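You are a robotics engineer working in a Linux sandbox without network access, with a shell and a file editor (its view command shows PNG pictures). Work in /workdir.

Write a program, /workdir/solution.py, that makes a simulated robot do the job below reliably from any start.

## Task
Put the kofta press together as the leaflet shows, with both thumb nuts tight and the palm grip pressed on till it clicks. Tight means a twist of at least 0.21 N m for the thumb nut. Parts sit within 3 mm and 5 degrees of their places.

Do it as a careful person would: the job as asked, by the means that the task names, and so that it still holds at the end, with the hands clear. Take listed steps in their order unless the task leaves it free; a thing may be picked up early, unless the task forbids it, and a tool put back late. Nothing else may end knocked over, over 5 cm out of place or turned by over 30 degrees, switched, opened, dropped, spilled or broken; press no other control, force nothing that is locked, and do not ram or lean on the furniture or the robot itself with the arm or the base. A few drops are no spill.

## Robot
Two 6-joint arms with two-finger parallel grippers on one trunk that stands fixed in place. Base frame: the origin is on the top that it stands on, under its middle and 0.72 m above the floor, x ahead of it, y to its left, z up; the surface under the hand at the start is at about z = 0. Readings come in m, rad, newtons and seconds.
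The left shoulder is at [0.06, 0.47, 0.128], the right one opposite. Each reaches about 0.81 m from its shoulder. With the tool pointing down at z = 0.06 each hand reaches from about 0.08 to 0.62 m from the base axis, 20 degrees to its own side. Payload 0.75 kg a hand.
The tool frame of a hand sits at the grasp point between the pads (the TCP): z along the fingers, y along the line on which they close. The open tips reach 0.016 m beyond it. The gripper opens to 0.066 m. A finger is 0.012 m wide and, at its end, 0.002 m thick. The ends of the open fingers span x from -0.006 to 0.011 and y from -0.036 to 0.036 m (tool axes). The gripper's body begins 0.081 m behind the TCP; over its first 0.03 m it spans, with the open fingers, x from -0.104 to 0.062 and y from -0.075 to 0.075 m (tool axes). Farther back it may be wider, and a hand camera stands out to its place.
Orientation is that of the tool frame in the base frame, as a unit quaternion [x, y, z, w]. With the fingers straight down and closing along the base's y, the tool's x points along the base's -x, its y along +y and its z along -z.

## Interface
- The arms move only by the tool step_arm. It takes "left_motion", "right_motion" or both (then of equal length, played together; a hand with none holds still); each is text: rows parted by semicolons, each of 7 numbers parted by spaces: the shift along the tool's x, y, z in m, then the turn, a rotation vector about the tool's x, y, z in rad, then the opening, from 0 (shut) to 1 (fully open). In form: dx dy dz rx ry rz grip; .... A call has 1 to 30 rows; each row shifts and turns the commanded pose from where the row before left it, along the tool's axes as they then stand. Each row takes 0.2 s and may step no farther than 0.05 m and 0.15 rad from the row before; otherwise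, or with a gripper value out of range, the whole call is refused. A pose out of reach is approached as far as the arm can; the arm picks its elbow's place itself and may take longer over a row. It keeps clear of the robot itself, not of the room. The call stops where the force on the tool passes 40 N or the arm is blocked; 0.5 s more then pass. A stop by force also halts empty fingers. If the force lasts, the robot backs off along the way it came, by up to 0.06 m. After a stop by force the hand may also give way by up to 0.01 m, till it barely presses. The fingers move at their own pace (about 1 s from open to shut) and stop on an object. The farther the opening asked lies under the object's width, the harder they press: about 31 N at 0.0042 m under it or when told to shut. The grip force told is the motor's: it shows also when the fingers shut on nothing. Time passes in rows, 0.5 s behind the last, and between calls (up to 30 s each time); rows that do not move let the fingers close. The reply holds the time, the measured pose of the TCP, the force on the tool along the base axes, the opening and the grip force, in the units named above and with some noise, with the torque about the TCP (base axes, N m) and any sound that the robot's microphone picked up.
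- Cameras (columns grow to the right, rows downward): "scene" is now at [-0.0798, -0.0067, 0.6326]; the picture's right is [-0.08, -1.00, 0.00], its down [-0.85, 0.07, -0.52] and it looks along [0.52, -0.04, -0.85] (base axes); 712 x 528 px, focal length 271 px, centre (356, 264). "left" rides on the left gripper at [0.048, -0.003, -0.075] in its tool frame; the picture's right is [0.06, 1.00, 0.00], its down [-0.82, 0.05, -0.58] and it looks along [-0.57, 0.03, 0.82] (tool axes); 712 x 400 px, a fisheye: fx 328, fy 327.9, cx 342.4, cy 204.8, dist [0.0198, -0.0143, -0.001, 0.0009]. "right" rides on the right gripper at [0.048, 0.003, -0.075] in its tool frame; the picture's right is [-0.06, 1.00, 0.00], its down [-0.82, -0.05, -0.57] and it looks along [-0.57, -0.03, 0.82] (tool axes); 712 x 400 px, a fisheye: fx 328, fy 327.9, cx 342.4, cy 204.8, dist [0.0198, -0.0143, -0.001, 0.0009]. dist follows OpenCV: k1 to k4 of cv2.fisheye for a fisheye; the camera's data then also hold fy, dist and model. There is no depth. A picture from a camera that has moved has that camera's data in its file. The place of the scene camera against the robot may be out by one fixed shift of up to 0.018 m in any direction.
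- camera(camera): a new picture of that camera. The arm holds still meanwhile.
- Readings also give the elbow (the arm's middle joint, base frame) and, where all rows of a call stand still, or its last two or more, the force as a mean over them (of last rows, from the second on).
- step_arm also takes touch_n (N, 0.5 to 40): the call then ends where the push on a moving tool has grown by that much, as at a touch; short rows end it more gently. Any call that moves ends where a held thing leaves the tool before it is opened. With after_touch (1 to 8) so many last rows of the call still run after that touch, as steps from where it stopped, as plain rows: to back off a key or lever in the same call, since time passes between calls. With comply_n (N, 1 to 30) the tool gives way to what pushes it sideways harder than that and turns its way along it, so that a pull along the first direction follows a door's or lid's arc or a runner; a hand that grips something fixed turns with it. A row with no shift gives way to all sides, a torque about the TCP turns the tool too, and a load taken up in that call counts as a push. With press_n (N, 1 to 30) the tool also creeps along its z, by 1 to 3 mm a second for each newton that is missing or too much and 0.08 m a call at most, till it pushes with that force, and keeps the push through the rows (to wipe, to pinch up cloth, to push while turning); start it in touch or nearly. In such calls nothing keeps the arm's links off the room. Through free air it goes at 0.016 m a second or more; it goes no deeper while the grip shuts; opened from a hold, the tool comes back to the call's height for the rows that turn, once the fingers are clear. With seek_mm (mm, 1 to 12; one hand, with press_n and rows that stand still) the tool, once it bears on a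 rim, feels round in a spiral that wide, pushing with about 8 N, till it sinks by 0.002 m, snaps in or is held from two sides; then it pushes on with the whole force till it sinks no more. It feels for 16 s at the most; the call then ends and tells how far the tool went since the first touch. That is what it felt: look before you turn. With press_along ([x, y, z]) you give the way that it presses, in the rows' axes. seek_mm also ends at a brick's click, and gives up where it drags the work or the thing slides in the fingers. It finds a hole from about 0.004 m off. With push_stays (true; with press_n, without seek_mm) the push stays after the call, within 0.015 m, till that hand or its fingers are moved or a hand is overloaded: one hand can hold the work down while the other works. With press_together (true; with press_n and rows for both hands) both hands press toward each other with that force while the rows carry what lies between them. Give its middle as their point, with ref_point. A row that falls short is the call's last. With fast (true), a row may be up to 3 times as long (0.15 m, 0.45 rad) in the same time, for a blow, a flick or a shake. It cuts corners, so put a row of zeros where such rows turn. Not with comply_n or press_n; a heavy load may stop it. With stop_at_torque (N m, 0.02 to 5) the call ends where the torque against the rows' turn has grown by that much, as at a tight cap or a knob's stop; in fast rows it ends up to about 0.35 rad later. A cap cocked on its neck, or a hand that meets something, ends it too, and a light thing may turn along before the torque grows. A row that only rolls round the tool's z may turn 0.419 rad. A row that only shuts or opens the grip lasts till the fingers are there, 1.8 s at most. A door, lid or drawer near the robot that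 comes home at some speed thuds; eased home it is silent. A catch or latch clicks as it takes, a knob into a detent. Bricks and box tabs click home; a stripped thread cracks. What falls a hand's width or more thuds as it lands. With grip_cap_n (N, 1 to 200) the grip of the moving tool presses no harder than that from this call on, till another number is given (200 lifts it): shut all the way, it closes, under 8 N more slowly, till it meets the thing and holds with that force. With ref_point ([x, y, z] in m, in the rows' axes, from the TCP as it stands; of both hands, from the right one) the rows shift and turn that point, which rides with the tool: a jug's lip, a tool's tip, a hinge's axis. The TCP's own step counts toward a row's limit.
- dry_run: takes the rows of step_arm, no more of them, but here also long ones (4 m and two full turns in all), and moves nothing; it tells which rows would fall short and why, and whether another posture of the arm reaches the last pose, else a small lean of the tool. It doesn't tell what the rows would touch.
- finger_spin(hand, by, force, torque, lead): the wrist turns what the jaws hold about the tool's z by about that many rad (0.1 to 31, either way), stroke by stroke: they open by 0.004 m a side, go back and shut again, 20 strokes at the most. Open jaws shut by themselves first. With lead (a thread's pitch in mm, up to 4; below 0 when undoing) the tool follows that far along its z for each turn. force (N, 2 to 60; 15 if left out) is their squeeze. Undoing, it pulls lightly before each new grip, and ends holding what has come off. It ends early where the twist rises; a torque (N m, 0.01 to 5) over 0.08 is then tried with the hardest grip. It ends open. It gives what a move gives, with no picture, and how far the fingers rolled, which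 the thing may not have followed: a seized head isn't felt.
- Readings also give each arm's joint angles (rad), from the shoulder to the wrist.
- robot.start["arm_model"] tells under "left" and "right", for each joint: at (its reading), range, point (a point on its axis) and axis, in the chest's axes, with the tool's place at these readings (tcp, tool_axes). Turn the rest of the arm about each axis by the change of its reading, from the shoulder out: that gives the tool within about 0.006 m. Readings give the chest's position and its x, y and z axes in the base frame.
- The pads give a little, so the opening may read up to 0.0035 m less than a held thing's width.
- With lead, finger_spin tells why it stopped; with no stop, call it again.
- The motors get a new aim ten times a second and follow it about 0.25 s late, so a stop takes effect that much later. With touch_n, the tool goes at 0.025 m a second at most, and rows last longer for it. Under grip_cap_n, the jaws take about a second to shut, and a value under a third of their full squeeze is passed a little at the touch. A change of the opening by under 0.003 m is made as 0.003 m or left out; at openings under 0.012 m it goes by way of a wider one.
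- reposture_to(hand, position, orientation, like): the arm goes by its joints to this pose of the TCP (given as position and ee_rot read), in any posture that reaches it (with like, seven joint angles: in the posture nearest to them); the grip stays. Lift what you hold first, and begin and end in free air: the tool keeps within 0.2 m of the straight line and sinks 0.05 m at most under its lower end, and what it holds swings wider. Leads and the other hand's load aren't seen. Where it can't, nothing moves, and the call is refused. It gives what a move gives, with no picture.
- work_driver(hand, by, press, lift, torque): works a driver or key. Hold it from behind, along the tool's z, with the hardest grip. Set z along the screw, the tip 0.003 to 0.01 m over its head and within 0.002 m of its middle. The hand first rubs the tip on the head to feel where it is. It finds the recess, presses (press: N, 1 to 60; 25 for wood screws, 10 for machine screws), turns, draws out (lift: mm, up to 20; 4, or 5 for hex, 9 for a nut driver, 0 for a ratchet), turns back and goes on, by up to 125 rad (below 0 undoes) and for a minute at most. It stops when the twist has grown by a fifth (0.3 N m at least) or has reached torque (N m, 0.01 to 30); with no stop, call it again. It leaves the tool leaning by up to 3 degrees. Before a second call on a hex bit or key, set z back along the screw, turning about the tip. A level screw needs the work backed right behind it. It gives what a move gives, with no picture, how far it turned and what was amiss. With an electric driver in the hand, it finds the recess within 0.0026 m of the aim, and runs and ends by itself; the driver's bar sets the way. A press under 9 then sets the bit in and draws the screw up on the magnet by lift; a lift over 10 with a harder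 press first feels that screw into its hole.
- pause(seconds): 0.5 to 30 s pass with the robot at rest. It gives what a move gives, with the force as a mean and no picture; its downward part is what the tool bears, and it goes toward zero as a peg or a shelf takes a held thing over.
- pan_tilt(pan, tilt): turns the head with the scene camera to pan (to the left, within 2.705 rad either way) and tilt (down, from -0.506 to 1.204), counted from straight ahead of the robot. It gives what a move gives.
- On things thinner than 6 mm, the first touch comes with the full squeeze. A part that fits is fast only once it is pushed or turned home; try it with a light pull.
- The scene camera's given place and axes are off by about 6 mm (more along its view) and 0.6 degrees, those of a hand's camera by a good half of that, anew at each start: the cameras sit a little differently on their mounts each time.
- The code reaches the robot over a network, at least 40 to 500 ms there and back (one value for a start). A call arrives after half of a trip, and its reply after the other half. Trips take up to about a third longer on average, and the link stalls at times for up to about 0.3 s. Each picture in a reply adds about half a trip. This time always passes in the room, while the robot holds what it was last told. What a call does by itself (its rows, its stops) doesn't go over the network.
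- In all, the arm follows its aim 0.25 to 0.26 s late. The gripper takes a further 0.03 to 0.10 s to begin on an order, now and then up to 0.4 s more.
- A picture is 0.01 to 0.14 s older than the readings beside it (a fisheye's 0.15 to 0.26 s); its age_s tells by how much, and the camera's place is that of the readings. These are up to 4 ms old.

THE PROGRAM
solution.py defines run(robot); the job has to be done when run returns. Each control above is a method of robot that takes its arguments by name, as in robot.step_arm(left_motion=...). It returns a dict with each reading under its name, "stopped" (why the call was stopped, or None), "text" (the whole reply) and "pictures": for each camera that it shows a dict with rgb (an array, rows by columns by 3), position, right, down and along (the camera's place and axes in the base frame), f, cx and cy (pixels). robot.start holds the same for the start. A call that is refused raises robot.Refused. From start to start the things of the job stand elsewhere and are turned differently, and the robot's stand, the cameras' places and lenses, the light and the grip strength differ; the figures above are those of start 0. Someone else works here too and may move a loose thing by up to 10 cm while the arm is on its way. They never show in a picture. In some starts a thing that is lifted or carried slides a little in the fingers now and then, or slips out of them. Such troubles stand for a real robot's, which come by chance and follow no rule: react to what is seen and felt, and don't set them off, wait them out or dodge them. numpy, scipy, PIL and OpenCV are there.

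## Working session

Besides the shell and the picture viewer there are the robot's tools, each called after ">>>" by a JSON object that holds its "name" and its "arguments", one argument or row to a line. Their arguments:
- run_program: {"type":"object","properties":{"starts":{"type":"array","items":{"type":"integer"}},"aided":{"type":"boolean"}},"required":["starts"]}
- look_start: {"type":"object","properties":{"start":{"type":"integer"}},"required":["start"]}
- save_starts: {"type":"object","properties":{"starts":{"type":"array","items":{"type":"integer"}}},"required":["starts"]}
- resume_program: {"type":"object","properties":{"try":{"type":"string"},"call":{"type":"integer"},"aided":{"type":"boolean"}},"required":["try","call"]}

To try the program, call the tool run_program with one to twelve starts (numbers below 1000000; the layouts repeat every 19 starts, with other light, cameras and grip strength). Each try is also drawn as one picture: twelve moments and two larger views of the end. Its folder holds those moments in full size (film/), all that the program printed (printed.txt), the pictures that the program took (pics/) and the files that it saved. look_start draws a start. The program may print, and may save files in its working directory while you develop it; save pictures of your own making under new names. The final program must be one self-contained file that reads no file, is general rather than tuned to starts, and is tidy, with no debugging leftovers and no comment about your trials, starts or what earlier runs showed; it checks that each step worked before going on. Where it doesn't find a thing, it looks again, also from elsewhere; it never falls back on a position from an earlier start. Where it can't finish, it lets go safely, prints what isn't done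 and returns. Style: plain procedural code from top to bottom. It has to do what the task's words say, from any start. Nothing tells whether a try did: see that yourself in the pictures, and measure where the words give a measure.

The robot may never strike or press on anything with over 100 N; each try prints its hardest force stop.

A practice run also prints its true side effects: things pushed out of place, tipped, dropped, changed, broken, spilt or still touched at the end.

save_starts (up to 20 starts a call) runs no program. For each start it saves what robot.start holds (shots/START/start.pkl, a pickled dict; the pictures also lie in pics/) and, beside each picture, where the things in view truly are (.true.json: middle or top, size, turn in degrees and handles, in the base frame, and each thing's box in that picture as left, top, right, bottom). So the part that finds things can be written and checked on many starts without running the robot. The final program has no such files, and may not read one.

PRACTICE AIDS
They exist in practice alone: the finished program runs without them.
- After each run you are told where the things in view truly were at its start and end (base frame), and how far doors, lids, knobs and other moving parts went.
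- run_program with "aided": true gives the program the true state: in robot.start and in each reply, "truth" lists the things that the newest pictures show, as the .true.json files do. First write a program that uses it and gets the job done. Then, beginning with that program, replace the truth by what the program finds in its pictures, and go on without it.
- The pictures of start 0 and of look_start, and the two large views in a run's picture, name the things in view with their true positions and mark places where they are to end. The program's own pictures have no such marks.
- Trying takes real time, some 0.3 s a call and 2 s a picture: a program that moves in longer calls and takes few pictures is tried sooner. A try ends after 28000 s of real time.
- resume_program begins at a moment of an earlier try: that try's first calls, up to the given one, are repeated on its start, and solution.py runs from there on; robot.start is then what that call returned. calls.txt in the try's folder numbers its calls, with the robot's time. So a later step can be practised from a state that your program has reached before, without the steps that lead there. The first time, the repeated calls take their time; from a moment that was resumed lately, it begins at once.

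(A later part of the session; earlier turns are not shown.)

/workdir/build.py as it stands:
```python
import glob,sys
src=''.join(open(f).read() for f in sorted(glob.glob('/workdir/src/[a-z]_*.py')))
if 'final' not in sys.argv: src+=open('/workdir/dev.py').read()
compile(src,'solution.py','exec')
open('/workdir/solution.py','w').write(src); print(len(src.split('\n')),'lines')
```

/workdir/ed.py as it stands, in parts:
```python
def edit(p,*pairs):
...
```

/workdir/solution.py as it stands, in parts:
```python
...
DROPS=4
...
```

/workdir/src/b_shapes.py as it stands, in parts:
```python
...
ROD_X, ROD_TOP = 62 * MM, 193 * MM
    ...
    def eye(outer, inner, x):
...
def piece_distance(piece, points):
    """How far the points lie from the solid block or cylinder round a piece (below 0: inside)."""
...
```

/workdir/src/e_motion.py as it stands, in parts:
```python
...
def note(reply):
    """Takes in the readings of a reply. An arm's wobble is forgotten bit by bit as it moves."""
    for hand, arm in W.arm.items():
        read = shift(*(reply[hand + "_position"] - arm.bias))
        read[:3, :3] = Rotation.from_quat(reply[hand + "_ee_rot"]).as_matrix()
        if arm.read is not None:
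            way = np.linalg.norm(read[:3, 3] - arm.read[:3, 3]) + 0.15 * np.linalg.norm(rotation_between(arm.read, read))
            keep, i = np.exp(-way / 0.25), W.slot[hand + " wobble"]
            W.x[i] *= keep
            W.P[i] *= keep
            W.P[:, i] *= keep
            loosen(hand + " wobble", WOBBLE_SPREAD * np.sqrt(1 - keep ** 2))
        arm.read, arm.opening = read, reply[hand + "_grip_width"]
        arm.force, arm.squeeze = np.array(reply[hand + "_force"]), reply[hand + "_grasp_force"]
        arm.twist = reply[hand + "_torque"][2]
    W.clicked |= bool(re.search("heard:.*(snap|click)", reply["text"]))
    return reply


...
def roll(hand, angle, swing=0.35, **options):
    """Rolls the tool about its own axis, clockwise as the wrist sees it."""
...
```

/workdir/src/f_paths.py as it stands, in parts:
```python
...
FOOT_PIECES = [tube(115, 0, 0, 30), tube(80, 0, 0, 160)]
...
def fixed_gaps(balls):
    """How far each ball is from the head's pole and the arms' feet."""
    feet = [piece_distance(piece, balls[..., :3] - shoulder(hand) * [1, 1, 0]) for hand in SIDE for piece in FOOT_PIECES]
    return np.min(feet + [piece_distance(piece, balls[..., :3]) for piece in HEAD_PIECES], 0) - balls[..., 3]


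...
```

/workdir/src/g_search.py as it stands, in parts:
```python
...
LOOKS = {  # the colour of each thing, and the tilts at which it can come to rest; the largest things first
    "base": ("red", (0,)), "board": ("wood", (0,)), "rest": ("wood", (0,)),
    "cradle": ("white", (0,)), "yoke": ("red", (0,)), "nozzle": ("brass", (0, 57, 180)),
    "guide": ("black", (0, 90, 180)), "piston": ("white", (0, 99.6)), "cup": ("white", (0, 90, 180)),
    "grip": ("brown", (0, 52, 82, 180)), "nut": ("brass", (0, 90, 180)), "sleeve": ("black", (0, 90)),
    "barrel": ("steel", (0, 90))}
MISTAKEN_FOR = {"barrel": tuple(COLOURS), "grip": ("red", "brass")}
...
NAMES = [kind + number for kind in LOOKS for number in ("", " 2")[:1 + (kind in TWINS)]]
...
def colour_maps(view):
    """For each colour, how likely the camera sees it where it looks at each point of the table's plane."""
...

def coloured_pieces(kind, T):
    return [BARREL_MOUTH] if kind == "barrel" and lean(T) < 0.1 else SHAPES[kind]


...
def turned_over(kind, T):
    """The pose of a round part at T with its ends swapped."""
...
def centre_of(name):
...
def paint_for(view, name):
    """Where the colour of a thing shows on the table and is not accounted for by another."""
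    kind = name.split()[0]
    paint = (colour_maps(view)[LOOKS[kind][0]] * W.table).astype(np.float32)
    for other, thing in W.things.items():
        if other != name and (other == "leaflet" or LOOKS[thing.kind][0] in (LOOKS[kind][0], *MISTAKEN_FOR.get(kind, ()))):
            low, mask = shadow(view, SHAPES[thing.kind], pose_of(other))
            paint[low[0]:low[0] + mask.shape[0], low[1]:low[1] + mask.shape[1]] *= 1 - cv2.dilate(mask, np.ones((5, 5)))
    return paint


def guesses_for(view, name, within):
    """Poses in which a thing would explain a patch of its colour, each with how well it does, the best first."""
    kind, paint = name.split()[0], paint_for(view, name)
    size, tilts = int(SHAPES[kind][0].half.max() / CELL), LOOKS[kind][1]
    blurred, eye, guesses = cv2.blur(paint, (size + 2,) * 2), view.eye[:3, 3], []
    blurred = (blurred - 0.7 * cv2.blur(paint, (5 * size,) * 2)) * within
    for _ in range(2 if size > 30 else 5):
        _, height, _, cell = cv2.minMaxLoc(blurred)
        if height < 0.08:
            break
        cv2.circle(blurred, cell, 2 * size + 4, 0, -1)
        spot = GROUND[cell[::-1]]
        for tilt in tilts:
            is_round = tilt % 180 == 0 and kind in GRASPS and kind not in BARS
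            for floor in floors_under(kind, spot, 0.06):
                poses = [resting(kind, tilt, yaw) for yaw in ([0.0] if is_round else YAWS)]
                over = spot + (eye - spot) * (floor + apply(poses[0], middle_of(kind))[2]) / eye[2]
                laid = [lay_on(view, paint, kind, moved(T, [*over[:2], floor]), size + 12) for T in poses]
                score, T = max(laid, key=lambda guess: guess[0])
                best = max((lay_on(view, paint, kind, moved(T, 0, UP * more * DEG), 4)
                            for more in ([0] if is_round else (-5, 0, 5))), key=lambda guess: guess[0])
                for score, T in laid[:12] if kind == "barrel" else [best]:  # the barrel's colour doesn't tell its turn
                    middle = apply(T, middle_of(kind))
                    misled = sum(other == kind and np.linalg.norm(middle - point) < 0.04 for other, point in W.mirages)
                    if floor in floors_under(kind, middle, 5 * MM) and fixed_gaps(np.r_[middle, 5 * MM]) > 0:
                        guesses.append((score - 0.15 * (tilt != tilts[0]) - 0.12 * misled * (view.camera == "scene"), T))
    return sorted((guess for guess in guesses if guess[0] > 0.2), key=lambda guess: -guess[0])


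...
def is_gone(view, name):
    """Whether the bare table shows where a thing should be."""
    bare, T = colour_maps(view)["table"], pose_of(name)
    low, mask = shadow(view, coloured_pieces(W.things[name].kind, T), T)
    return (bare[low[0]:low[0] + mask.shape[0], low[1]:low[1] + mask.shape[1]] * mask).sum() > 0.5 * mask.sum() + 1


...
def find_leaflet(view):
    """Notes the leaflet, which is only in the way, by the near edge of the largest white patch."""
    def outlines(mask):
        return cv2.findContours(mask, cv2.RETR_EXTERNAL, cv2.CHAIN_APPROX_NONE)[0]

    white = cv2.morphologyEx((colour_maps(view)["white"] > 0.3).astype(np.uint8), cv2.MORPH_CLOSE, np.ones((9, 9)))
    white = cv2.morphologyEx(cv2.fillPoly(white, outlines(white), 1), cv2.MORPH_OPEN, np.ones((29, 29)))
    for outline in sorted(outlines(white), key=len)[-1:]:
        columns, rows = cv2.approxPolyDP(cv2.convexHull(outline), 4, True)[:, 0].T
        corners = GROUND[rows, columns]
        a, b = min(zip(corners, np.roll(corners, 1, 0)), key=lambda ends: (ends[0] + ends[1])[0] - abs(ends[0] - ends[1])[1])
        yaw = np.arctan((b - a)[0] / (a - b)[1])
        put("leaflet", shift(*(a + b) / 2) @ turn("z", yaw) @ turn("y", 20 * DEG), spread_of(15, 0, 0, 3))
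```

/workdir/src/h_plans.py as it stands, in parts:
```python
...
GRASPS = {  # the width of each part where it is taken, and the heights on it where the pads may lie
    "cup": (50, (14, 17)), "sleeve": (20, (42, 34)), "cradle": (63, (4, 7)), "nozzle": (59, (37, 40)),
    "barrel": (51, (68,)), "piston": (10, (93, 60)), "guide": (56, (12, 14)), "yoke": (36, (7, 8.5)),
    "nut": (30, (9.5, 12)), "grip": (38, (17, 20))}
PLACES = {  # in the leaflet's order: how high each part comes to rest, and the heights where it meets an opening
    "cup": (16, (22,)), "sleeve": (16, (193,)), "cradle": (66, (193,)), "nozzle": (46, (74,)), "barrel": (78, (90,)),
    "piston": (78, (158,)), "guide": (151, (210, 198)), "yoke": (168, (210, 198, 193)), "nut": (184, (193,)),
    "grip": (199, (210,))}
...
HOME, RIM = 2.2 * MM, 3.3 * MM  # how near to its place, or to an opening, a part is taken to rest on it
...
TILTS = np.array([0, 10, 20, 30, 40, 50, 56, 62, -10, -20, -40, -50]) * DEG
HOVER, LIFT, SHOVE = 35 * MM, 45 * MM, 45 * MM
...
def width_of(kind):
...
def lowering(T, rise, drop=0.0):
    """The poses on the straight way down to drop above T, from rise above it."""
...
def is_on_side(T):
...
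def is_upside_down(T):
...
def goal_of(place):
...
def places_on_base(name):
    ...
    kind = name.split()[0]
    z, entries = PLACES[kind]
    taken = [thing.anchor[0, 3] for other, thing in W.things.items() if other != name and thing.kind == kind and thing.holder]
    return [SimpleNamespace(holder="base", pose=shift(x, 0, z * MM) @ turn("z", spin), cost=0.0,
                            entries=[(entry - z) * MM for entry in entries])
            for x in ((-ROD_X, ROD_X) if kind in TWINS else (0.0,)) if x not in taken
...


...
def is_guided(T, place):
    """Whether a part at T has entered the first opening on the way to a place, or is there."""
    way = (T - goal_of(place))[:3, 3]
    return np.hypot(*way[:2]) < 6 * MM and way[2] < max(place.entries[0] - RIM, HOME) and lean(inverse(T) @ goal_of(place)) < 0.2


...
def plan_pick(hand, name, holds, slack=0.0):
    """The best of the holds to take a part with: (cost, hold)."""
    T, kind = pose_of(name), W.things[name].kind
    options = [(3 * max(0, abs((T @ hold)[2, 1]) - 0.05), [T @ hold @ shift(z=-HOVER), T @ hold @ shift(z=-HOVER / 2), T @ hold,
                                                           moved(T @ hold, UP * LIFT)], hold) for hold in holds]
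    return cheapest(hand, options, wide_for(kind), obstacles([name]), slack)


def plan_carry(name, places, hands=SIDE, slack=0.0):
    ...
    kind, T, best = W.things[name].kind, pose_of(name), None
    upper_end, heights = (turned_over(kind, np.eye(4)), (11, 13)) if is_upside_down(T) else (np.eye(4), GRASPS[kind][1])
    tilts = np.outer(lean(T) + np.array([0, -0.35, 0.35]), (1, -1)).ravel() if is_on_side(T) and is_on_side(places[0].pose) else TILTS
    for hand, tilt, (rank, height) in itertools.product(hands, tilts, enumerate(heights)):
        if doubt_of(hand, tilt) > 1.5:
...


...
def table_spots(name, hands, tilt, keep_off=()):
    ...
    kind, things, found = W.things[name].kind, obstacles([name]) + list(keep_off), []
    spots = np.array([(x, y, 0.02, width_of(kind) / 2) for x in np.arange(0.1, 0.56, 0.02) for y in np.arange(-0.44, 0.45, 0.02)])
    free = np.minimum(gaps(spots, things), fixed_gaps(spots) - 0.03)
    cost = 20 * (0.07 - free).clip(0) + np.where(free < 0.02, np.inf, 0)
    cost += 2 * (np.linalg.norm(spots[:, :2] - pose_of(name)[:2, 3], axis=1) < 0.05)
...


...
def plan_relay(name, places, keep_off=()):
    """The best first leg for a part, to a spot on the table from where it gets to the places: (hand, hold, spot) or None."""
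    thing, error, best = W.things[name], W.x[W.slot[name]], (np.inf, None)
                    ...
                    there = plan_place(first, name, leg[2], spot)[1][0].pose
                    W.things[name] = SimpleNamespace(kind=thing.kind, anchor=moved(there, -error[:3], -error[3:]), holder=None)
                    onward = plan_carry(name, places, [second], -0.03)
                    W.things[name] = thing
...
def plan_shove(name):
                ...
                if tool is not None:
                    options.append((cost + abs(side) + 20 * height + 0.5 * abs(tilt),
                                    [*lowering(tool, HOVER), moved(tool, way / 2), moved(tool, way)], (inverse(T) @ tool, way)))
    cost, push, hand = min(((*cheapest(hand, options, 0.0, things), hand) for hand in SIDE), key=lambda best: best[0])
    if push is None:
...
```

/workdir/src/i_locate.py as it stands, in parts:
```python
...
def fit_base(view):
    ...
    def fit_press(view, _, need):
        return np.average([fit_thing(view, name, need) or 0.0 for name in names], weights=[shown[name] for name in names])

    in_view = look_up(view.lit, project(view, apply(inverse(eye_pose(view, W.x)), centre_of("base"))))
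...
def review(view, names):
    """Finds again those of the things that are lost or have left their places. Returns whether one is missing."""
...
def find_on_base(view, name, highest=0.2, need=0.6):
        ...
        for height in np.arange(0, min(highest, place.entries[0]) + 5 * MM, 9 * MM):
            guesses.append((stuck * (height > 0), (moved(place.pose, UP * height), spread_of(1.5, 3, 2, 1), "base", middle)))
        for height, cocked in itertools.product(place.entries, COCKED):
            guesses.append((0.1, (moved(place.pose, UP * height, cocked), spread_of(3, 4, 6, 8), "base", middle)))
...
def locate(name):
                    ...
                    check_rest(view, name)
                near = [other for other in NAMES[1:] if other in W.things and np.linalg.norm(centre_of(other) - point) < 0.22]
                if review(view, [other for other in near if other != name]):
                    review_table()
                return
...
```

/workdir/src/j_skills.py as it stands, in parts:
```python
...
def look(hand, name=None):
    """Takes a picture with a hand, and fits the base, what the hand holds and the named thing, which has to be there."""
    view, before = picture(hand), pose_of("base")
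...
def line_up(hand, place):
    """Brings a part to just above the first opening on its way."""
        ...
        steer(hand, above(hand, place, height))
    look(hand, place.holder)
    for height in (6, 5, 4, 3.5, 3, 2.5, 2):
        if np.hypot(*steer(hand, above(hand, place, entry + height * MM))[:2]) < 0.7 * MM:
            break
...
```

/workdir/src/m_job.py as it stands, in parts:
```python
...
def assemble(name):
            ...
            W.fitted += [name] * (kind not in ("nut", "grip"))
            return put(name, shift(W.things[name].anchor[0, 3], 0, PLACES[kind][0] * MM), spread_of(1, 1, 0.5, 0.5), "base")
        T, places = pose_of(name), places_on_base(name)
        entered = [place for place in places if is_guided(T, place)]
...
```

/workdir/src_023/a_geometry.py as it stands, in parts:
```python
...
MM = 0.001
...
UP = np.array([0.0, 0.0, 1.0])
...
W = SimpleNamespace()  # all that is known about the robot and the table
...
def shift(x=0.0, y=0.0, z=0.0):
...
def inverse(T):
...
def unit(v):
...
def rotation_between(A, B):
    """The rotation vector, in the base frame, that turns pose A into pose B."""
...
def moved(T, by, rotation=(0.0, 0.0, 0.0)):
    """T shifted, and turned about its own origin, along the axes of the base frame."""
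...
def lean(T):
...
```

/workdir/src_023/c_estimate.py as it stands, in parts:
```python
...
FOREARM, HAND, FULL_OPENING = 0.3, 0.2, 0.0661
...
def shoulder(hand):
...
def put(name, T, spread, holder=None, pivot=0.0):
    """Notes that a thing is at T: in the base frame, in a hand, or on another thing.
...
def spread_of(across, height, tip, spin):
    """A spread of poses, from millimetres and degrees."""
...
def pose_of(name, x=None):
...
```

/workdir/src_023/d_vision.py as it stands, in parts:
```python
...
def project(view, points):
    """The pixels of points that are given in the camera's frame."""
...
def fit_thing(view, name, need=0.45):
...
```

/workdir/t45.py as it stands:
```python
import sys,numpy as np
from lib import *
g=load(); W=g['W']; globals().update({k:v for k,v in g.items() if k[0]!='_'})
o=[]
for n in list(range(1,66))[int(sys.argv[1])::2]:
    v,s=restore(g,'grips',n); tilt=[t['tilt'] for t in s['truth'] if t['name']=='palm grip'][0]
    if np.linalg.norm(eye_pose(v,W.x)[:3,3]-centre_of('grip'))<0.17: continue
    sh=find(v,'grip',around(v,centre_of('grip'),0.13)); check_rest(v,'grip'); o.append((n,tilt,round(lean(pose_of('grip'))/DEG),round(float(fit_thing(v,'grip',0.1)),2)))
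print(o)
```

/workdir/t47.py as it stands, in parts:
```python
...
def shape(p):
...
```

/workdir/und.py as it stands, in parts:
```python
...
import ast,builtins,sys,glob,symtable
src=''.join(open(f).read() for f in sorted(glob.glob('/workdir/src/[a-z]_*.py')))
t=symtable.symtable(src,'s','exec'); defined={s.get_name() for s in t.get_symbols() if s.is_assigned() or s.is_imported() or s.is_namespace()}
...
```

View /workdir/v/a.png

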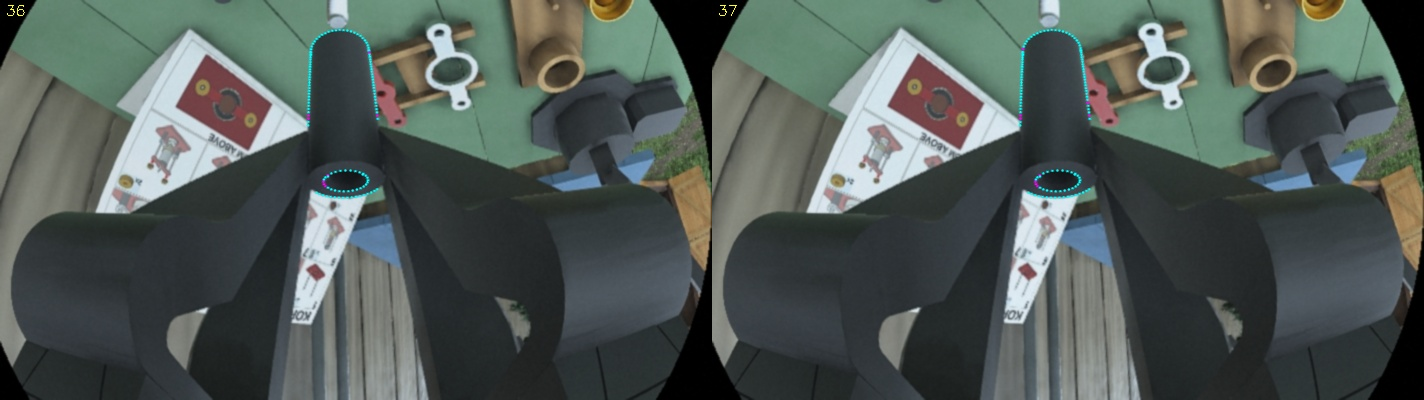

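```bash
cd /workdir && grep -n "ROD_TOP =\|ROD_TOP," src/b_shapes.py src/a_geometry.py | head -2; python - <<'E'
from ed import edit
edit('src/j_skills.py',
('''        look(hand, place.holder)
        line_up(hand, place)
''','''        stays_over_rods = (goal_of(place)[2, 3] + place.entries[0]) > ROD_TOP - 5 * MM
        look(hand, None if stays_over_rods else place.holder)
        line_up(hand, place)
'''.replace('(goal_of(place)[2, 3] + place.entries[0])','goal_of(place)[2, 3] + place.entries[0]')))
E
python build.py final; awk 'length>120{print FILENAME":"FNR": "length}' src/*.py | tr '\n' ' '; cat src/a_geometry.py; sed -n 1,8p src/b_shapes.py; sed -n '/^def block/,/^def piece_edges/p' src/b_shapes.py
```

```text
src/b_shapes.py:3:ROD_X, ROD_TOP = 62 * MM, 193 * MM
2209 lines
src/b_shapes.py:55: 126 src/b_shapes.py:56: 125 src/c_estimate.py:26: 121 src/d_vision.py:83: 122 src/e_motion.py:41: 121 src/f_paths.py:79: 121 src/g_search.py:142: 123 src/g_search.py:173: 121 src/g_search.py:250: 125 src/h_plans.py:97: 126 src/h_plans.py:114: 129 src/h_plans.py:138: 128 src/h_plans.py:147: 134 src/h_plans.py:171: 130 src/h_plans.py:196: 125 src/h_plans.py:206: 127 src/h_plans.py:238: 128 src/i_locate.py:35: 122 src/i_locate.py:81: 125 src/i_locate.py:110: 126 src/j_skills.py:34: 121 src/m_job.py:69: 124 """Assembles the kofta press.

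The program keeps one Gaussian estimate of the arms' errors, the cameras' mounts and the places of all
things, and sharpens it by fitting the things' edges in each picture. Every part is then picked, measured
in the hand, and set down along a path that was checked against that estimate.
"""
import itertools
import re
from types import SimpleNamespace

import cv2
import numpy as np
from scipy.spatial.transform import Rotation

MM = 0.001
DEG = np.pi / 180
UP = np.array([0.0, 0.0, 1.0])
SIDE = {"left": 1, "right": -1}
W = SimpleNamespace()  # all that is known about the robot and the table


class Trouble(Exception):
    """A step did not work out."""


# ---------------------------------------------------------------- poses (4 x 4 matrices)

def shift(x=0.0, y=0.0, z=0.0):
    T = np.eye(4)
    T[:3, 3] = x, y, z
    return T


def twist(v):
    """The pose with the shift v[:3] and the rotation vector v[3:]."""
    T = shift(*v[:3])
    T[:3, :3] = cv2.Rodrigues(np.array(v[3:], float))[0]
    return T


def turn(axis, angle):
    i, j = {"x": (1, 2), "y": (2, 0), "z": (0, 1)}[axis]
    T = np.eye(4)
    T[i, i] = T[j, j] = np.cos(angle)
    T[j, i] = np.sin(angle)
    T[i, j] = -T[j, i]
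    return T


def inverse(T):
    return np.linalg.inv(T)


def apply(T, points):
    return np.asarray(points, float) @ T[:3, :3].T + T[:3, 3]


def unit(v):
    return v / (np.linalg.norm(v, axis=-1, keepdims=True) + 1e-12)


def rotation_between(A, B):
    """The rotation vector, in the base frame, that turns pose A into pose B."""
    return Rotation.from_matrix(B[:3, :3] @ A[:3, :3].T).as_rotvec()


def moved(T, by, rotation=(0.0, 0.0, 0.0)):
    """T shifted, and turned about its own origin, along the axes of the base frame."""
    out = twist([0, 0, 0, *rotation]) @ T
    out[:3, 3] = T[:3, 3] + by
    return out


def blend(A, B, share):
    return moved(A, (B[:3, 3] - A[:3, 3]) * share, rotation_between(A, B) * share)


def heading(T):
    return np.arctan2(T[1, 0], T[0, 0])


def lean(T):
    return np.arccos(np.clip(T[2, 2], -1, 1))


def wrap(angle):
    return (angle + np.pi) % (2 * np.pi) - np.pi


def pointing(yaw, tilt=0.0):
    """A tool pointing down, its camera looking toward yaw, then tilted so that the fingers reach that way."""
    return turn("z", yaw) @ turn("y", np.pi - tilt)


# ---------------------------------------------------------------- the things (sizes in mm)

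ROD_X, ROD_TOP = 62 * MM, 193 * MM
ANY, RED = (0, 0, 0), (-0.8, 0.8, 0)  # how the colour changes across a piece's outline, going out


def lathe(profile, x=0.0, soft=(), telling=(), sides=1.0):
    """A turned piece: (radius, height) corners, up the outside and down the inside.
def block(length, width, low, high, x=0.0, edge=ANY, ends=True):
    return SimpleNamespace(profile=None, centre=np.array([x, 0, (low + high) / 2]) * MM, edge=edge, ends=ends,
                           half=np.array([length, width, high - low]) * MM / 2, sides=1.0)


def bar(ring, bore):
    """The cradle and the yoke: a ring with two arms that end in eyes for the rods."""
    def eye(outer, inner, x):
        return lathe([(outer, 0), (outer, 8), (inner + 1.15, 8), (inner, 6.85), (inner, 0)], x, soft=(1, 2))

    reach = np.sqrt(ring ** 2 - 10.4 ** 2)
    return [eye(ring, bore, 0)] + [piece for s in (-1, 1) for piece in (
        eye(13, 4.6, s * ROD_X / MM), block(54.2 - reach, 20.8, 0, 8, x=s * (54.2 + reach) / 2, ends=False))]


SHAPES = {
    "base": [block(179.2, 109.2, 3.4, 15.4, edge=RED), lathe([(31, 16), (31, 22), (28, 22), (26, 16)], soft=(0, 3))] + [
        piece for s in (-1, 1) for piece in (
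            tube(3.95, 0, 16, 175, x=s * ROD_X / MM, soft=(0, 1), sides=0.15),
            tube(3.85, 0, 175, 193, x=s * ROD_X / MM, soft=(0, 1), sides=2))],
    "cup": [lathe([(23, 0), (25, 1.7), (25, 20), (22.15, 20), (22.15, 3), (0, 3), (0, 0)], soft=(0, 1, 4))],
    "sleeve": [lathe([(9.9, 0), (9.9, 50), (5.7, 50), (4.6, 48.9), (4.6, 0)], soft=(1, 3))],
    "cradle": bar(31.5, 23.7),
    "nozzle": [lathe([(11.1, 0), (24.2, 25.6), (24.2, 28.1), (29.6, 28.1), (29.6, 44.1), (28.1, 44.1), (25.8, 38.7),
                      (25.8, 32), (18.5, 32), (6, 0)], soft=(1, 2, 6, 7, 9))],
    "barrel": [tube(25.5, 23.7, 0, 80, sides=0.4)],
    "piston": [lathe([(21.2, 0), (22.7, 2.3), (22.7, 15.4), (0, 15.4), (0, 0)], soft=(0, 1)),
               tube(5, 0, 15.4, 120, soft=(0,), sides=0.3),
               lathe([(3.5, 120), (3.5, 128.8), (2.2, 132), (0, 132), (0, 120)], soft=(0, 1))],
    "guide": [lathe([(20.3, 0), (22.3, 2.4), (22.3, 7), (28, 7), (28, 17), (5.3, 17), (5.3, 1.5), (7.2, 0)],
                    soft=(1, 2, 6), telling=(7,))],
    "yoke": bar(18, 5.45),
    "nut": [lathe([(8, 0), (8, 4), (15.15, 4), (15.15, 14), (4, 14), (4, 1.6), (5.6, 0)], soft=(5, 6), telling=(1, 4, 5, 6))],
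    "grip": [lathe([(11.5, 0), (18.6, 8.2), (18.8, 18.5), (15.9, 24.6), (12.2, 26.6), (0, 27), (0, 11), (4.8, 11), (4.8, 0)],
                   soft=(1, 2, 4, 7), telling=(3, 8))],
    "board": [block(239, 89.6, 0, 11.6), tube(33, 24.4, 12, 44, x=-70.8)],
    "rest": [block(9.6, 155.6, 0, 15.8, x=s * 43) for s in (-1, 1)] + [block(76, 39.6, 0, 5.7, ends=False)],
    "leaflet": [block(2, 420, 0, 282)],
}


def piece_edges(piece, eye, gap):
```

```bash
cd /workdir && python - <<'E'
from ed import edit
edit('src/b_shapes.py',
('(4, 1.6), (5.6, 0)], soft=(5, 6), telling=(1, 4, 5, 6))],','(4, 1.6), (5.6, 0)],\n                  soft=(5, 6), telling=(1, 4, 5, 6))],'),
('''(0, 27), (0, 11), (4.8, 11), (4.8, 0)],
                   soft=(1, 2, 4, 7)''','''(0, 27),
                    (0, 11), (4.8, 11), (4.8, 0)], soft=(1, 2, 4, 7)'''))
edit('src/g_search.py',
('''        if other != name and (other == "leaflet" or LOOKS[thing.kind][0] in (LOOKS[kind][0], *MISTAKEN_FOR.get(kind, ()))):
''','''        if other != name and (other == "leaflet" or LOOKS[thing.kind][0] in alike):
'''),
('''    paint = (colour_maps(view)[LOOKS[kind][0]] * W.table).astype(np.float32)
''','''    paint = (colour_maps(view)[LOOKS[kind][0]] * W.table).astype(np.float32)
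    alike = LOOKS[kind][0], *MISTAKEN_FOR.get(kind, ())
'''),
('''            paint[low[0]:low[0] + mask.shape[0], low[1]:low[1] + mask.shape[1]] *= 1 - cv2.dilate(mask, np.ones((5, 5)))
''','''            paint[patch_at(low, mask)] *= 1 - cv2.dilate(mask, np.ones((5, 5)))
'''),
('''    return (bare[low[0]:low[0] + mask.shape[0], low[1]:low[1] + mask.shape[1]] * mask).sum()''','''    return (bare[patch_at(low, mask)] * mask).sum()'''),
('''def coloured_pieces(kind, T):''','''def patch_at(low, mask):
    return np.s_[low[0]:low[0] + mask.shape[0], low[1]:low[1] + mask.shape[1]]


def coloured_pieces(kind, T):'''),
('''                        guesses.append((score - 0.15 * (tilt != tilts[0]) - 0.12 * misled * (view.camera == "scene"), T))
''','''                        doubt = 0.15 * (tilt != tilts[0]) + 0.12 * misled * (view.camera == "scene")
                        guesses.append((score - doubt, T))
'''),
('''        a, b = min(zip(corners, np.roll(corners, 1, 0)), key=lambda ends: (ends[0] + ends[1])[0] - abs(ends[0] - ends[1])[1])
''','''        sides = zip(corners, np.roll(corners, 1, 0))
        a, b = min(sides, key=lambda ends: (ends[0] + ends[1])[0] - abs(ends[0] - ends[1])[1])
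'''))
edit('src/h_plans.py',
('''    way = (T - goal_of(place))[:3, 3]
    return np.hypot(*way[:2]) < 6 * MM and way[2] < max(place.entries[0] - RIM, HOME) and lean(inverse(T) @ goal_of(place)) < 0.2
''','''    way, askew = (T - goal_of(place))[:3, 3], lean(inverse(T) @ goal_of(place))
    return np.hypot(*way[:2]) < 6 * MM and way[2] < max(place.entries[0] - RIM, HOME) and askew < 0.2
'''),
('''    taken = [thing.anchor[0, 3] for other, thing in W.things.items() if other != name and thing.kind == kind and thing.holder]
''','''    taken = [thing.anchor[0, 3] for other, thing in W.things.items()
             if other != name and thing.kind == kind and thing.holder]
'''),
('''    options = [(3 * max(0, abs((T @ hold)[2, 1]) - 0.05), [T @ hold @ shift(z=-HOVER), T @ hold @ shift(z=-HOVER / 2), T @ hold,
                                                           moved(T @ hold, UP * LIFT)], hold) for hold in holds]
''','''    for hold in holds:
        tool = T @ hold
        poses = [tool @ shift(z=-HOVER), tool @ shift(z=-HOVER / 2), tool, moved(tool, UP * LIFT)]
        options.append((3 * max(0, abs(tool[2, 1]) - 0.05), poses, hold))
'''),
('''    """The best of the holds to take a part with: (cost, hold)."""
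    T, kind = pose_of(name), W.things[name].kind
''','''    """The best of the holds to take a part with: (cost, hold)."""
    T, kind, options = pose_of(name), W.things[name].kind, []
'''),
('''    upper_end, heights = (turned_over(kind, np.eye(4)), (11, 13)) if is_upside_down(T) else (np.eye(4), GRASPS[kind][1])
    tilts = np.outer(lean(T) + np.array([0, -0.35, 0.35]), (1, -1)).ravel() if is_on_side(T) and is_on_side(places[0].pose) else TILTS
''','''    upper_end, heights, tilts = np.eye(4), GRASPS[kind][1], TILTS
    if is_upside_down(T):
        upper_end, heights = turned_over(kind, upper_end), (11, 13)
    if is_on_side(T) and is_on_side(places[0].pose):
        tilts = np.outer(lean(T) + np.array([0, -0.35, 0.35]), (1, -1)).ravel()
'''),
('''    spots = np.array([(x, y, 0.02, width_of(kind) / 2) for x in np.arange(0.1, 0.56, 0.02) for y in np.arange(-0.44, 0.45, 0.02)])
''','''    spots = np.array([(x, y, 0.02, width_of(kind) / 2)
                      for x in np.arange(0.1, 0.56, 0.02) for y in np.arange(-0.44, 0.45, 0.02)])
'''),
('''"""The best first leg for a part, to a spot on the table from where it gets to the places: (hand, hold, spot) or None."""''','''"""The best first leg for a part that can't go straight to the places: (hand, hold, spot on the table), or None."""'''),
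('''                    W.things[name] = SimpleNamespace(kind=thing.kind, anchor=moved(there, -error[:3], -error[3:]), holder=None)
''','''                    anchor = moved(there, -error[:3], -error[3:])
                    W.things[name] = SimpleNamespace(kind=thing.kind, anchor=anchor, holder=None)
'''),
('''                    options.append((cost + abs(side) + 20 * height + 0.5 * abs(tilt),
                                    [*lowering(tool, HOVER), moved(tool, way / 2), moved(tool, way)], (inverse(T) @ tool, way)))
''','''                    poses = [*lowering(tool, HOVER), moved(tool, way / 2), moved(tool, way)]
                    options.append((cost + abs(side) + 20 * height + 0.5 * abs(tilt), poses, (inverse(T) @ tool, way)))
'''))
edit('src/i_locate.py',
('''        return np.average([fit_thing(view, name, need) or 0.0 for name in names], weights=[shown[name] for name in names])
''','''        shares = [fit_thing(view, name, need) or 0.0 for name in names]
        return np.average(shares, weights=[shown[name] for name in names])
'''),
('''            guesses.append((stuck * (height > 0), (moved(place.pose, UP * height), spread_of(1.5, 3, 2, 1), "base", middle)))
''','''            T = moved(place.pose, UP * height)
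            guesses.append((stuck * (height > 0), (T, spread_of(1.5, 3, 2, 1), "base", middle)))
'''),
('''                near = [other for other in NAMES[1:] if other in W.things and np.linalg.norm(centre_of(other) - point) < 0.22]
                if review(view, [other for other in near if other != name]):
''','''                others = [other for other in NAMES[1:] if other in W.things and other != name]
                if review(view, [other for other in others if np.linalg.norm(centre_of(other) - point) < 0.22]):
'''))
edit('src/j_skills.py',('"""Takes a picture with a hand, and fits the base, what the hand holds and the named thing, which has to be there."""','"""Takes a picture with a hand. Fits the base, what the hand holds and the named thing, which has to be there."""'))
edit('src/m_job.py',
('''            return put(name, shift(W.things[name].anchor[0, 3], 0, PLACES[kind][0] * MM), spread_of(1, 1, 0.5, 0.5), "base")
''','''            seat = shift(W.things[name].anchor[0, 3], 0, PLACES[kind][0] * MM)
            return put(name, seat, spread_of(1, 1, 0.5, 0.5), "base")
'''))
edit('src/e_motion.py',('''            way = np.linalg.norm(read[:3, 3] - arm.read[:3, 3]) + 0.15 * np.linalg.norm(rotation_between(arm.read, read))
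''','''            way = np.linalg.norm((read - arm.read)[:3, 3]) + 0.15 * np.linalg.norm(rotation_between(arm.read, read))
'''))
edit('src/f_paths.py',('''    feet = [piece_distance(piece, balls[..., :3] - shoulder(hand) * [1, 1, 0]) for hand in SIDE for piece in FOOT_PIECES]
''','''    feet = [piece_distance(piece, balls[..., :3] - shoulder(hand) * [1, 1, 0])
            for hand in SIDE for piece in FOOT_PIECES]
'''))
E
sed -n 26p src/c_estimate.py; sed -n 1,110p src/d_vision.py
```

```text
    rise = np.arctan2(wrist[2], np.hypot(*wrist[:2])) + np.arccos((upper ** 2 + d ** 2 - FOREARM ** 2) / (2 * upper * d))
# ---------------------------------------------------------------- pictures

FINGER_EDGES = np.array([[(-21.24, 5.58, -40), (-0.93, -0.05, 16)], [(-0.93, -0.05, 16), (8.91, -0.05, 16)],
                         [(8.91, 2.2, 16), (18.23, 21.53, -30)]]) * MM


def picture(camera):
    return make_view(camera, W.robot.camera(camera=camera)["pictures"][camera])


def make_view(camera, shot):
    reported = np.eye(4)
    reported[:3] = np.stack([shot[key] for key in ("right", "down", "along", "position")], 1)
    image = cv2.GaussianBlur(shot["rgb"].astype(np.float32), (0, 0), 0.7)
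    grey = image.mean(2)
    gain = 100 / (cv2.GaussianBlur(grey, (0, 0), 5)[..., None] + 30)
    vivid = 2 * image - grey[..., None]  # shadows change the brightness, outlines change the hue too
    view = SimpleNamespace(
        camera=camera, reported=reported, image=image, dist=shot.get("dist"),
        focal=np.array([shot["f"], shot.get("fy", shot["f"])]), centre=np.array([shot["cx"], shot["cy"]]),
        slopes=[cv2.Sobel(vivid, cv2.CV_32F, *way, scale=1 / 8) * gain for way in ((1, 0), (0, 1))])
    lit = cv2.morphologyEx((image.max(2) > 8).astype(np.uint8), cv2.MORPH_CLOSE, np.ones((25, 25)))
    view.lit = view.free = cv2.erode(lit, np.ones((9, 9)), borderValue=0)
    if camera in SIDE:
        arm, read = W.arm[camera], reported @ inverse(nominal_mount(camera))
        arm.bias += 0.3 * (arm.read[:3, 3] - read[:3, 3]).clip(-2 * MM, 2 * MM)
        arm.read = read
    mask_robot(view)
    if camera in SIDE:
        mask_fingers(view)
    return view


def mount_pose(hand, x):
    error = x[W.slot[hand + " mount"]]
    return moved(nominal_mount(hand), error[:3], error[3:])


def eye_pose(view, x):
    if view.camera == "scene":
        error = x[W.slot["scene"]]
        return moved(view.reported, error[:3], error[3:])
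    return true_tool(view.camera, joints(view.camera, W.arm[view.camera].read), x) @ mount_pose(view.camera, x)


def bend(view, angle):
    return 1 + sum(k * angle ** (2 * i + 2) for i, k in enumerate(view.dist))


def project(view, points):
    """The pixels of points that are given in the camera's frame."""
    if view.dist is None:
        scale = 1 / np.maximum(points[..., 2], 0.01)
    else:
        off_axis = np.hypot(points[..., 0], points[..., 1]) + 1e-12
        angle = np.minimum(np.arctan2(off_axis, points[..., 2]), 1.5)
        scale = angle * bend(view, angle) / off_axis
    return points[..., :2] * scale[..., None] * view.focal + view.centre


def look_up(layer, pixels):
    """The values of a picture's layer at pixels, 0 outside it."""
    u, v = np.moveaxis(np.rint(pixels).astype(int), -1, 0)
    return layer[v.clip(0, layer.shape[0] - 1), u.clip(0, layer.shape[1] - 1)] * (
        (u >= 0) & (v >= 0) & (u < layer.shape[1]) & (v < layer.shape[0]))


def finger_edges(hand, side):
    return (FINGER_EDGES + [0, W.arm[hand].opening / 2, 0]) * [1, side, 1]


def mask_robot(view):
    """Blanks out the head's pole, the arms' feet, and the arms that don't carry the camera."""
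    balls = [POLE_BALLS] + [carried(FOOT_BALLS, shift(*shoulder(hand)[:2])) for hand in SIDE]
    for hand in SIDE.keys() - {view.camera}:
        q = joints(hand, tool_pose(hand))
        upper_arm = np.c_[np.linspace(shoulder(hand), links(hand, q)[0][:3, 3], 8), np.full(8, 0.045)]
        balls += [upper_arm, arm_balls(hand, q, hand_balls(W.arm[hand].opening)) + [0, 0, 0, 10 * MM]]
    balls = carried(np.vstack(balls), inverse(eye_pose(view, W.x)))
    around = np.array([(np.cos(angle), np.sin(angle), 0) for angle in np.arange(12) * np.pi / 6])
    for *centre, radius in balls[balls[:, 2] > 0.1]:
        ray = unit(np.array(centre))
        cv2.fillConvexPoly(view.lit, np.rint(project(view, centre + radius * unit(np.cross(around, ray)))).astype(int), 0)


def mask_fingers(view):
    cover = np.zeros_like(view.lit)
    to_eye = inverse(mount_pose(view.camera, W.x))
    for side in (-1, 1):
        edges = finger_edges(view.camera, side)
        edges[0, 0] += 0.35 * (edges[0, 0] - edges[0, 1])
        outline = project(view, apply(to_eye, np.vstack([np.linspace(a, b, 8) for a, b in edges])))
        far = view.centre[0] + 500 * side
        outline = np.vstack([outline, (far, outline[-1, 1] - 40), (far, 600), (outline[0, 0], 600)])
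        cv2.fillPoly(cover, [np.rint(outline).astype(np.int32)], 1)
    view.free = view.lit & ~cv2.dilate(cover, np.ones((9, 9)))


def hidden(eye, points, things):
    """Which of the points are hidden from the eye by the things (pose, pieces)."""
    out = np.zeros(len(points), bool)
    rays = unit(points - eye)
    for T, pieces in things:
        to_thing = inverse(T)
        for piece in pieces:
            centre = apply(T, piece.centre) - eye
            near = ~out & (centre @ centre - (rays @ centre) ** 2 < piece.half @ piece.half)
            if near.any():
                out[near] = piece_hides(piece, apply(to_thing, eye), apply(to_thing, points[near]))
    return out
```

```bash
cd /workdir && python - <<'E'
from ed import edit
edit('src/c_estimate.py',('''    rise = np.arctan2(wrist[2], np.hypot(*wrist[:2])) + np.arccos((upper ** 2 + d ** 2 - FOREARM ** 2) / (2 * upper * d))
''','''    rise = np.arctan2(wrist[2], np.hypot(*wrist[:2]))
    rise += np.arccos((upper ** 2 + d ** 2 - FOREARM ** 2) / (2 * upper * d))
'''))
edit('src/d_vision.py',('''        ray = unit(np.array(centre))
        cv2.fillConvexPoly(view.lit, np.rint(project(view, centre + radius * unit(np.cross(around, ray)))).astype(int), 0)
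''','''        outline = project(view, centre + radius * unit(np.cross(around, unit(np.array(centre)))))
        cv2.fillConvexPoly(view.lit, np.rint(outline).astype(int), 0)
'''))
edit('build.py',("src=''.join(open(f).read() for f in sorted(glob.glob('/workdir/src/[a-z]_*.py')))","import re\nsrc=re.sub(r'\\n{4,}','\\n\\n\\n','\\n\\n\\n'.join(open(f).read().strip('\\n') for f in sorted(glob.glob('/workdir/src/[a-z]_*.py'))))+'\\n'"))
E
awk 'length>120{print FILENAME":"FNR": "length}' src/*.py; python build.py; python und.py; OMP_NUM_THREADS=1 python t48.py; OMP_NUM_THREADS=1 python t38.py shove | cut -c1-160; OMP_NUM_THREADS=1 python t45.py 1 | tr -d ' '; rm -rf src_024; cp -r src src_024
```

```text
2342 lines
undefined []
unused ['run']
long []
024_start50 relay left [ 0.66  1.04  0.84 -0.39  0.27  0.54] [ 0.71 -0.42 -0.56] gap 0.182 cpu 2.4
024_start44 relay left [ 2.03 -0.04  2.5  -0.2   1.23  0.54] [ 0.39  0.36 -0.85] gap 0.011 cpu 7.9
024_start44 relay left [ 2.03 -0.04  2.5  -0.2   1.23  0.54] [ 0.39  0.36 -0.85] gap 0.011 cpu 8.1
023_start43 left centre [0.493 0.263 0.01 ] tip [0.493 0.276 0.015] z [ 0. -0. -1.] y [ 0.5   0.87 -0.  ] way [-0.    -0.045  0.   ] cpu 1.2
  then False True
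023_start40 left centre [0.502 0.177 0.004] tip [0.519 0.194 0.006] z [ 0.37 -0.21 -0.91] y [0.5  0.87 0.  ] way [-0.032 -0.032  0.   ] cpu 2.9
  then True True
[(6,0,0,0.81),(10,0,0,0.89),(12,0,0,0.83),(14,0,0,0.78),(16,51,48,0.81),(22,51,48,0.81),(28,51,48,0.77),(34,0,0,0.87),(38,0,0,0.86),(40,56,52,0.51),(44,51,52,0.78),(48,180,180,0.87),(52,180,180,0.86),(56,180,180,0.83),(60,180,180,0.88)]
```

```bash
cd /workdir && python build.py final && grep -c "DROPS\|pickle\|open(" solution.py; md5sum solution.py; cp solution.py old/final_025.py
```

```text
2230 lines
0
d9fb3c3d1c121d3aaa097a84006803a9  solution.py
```

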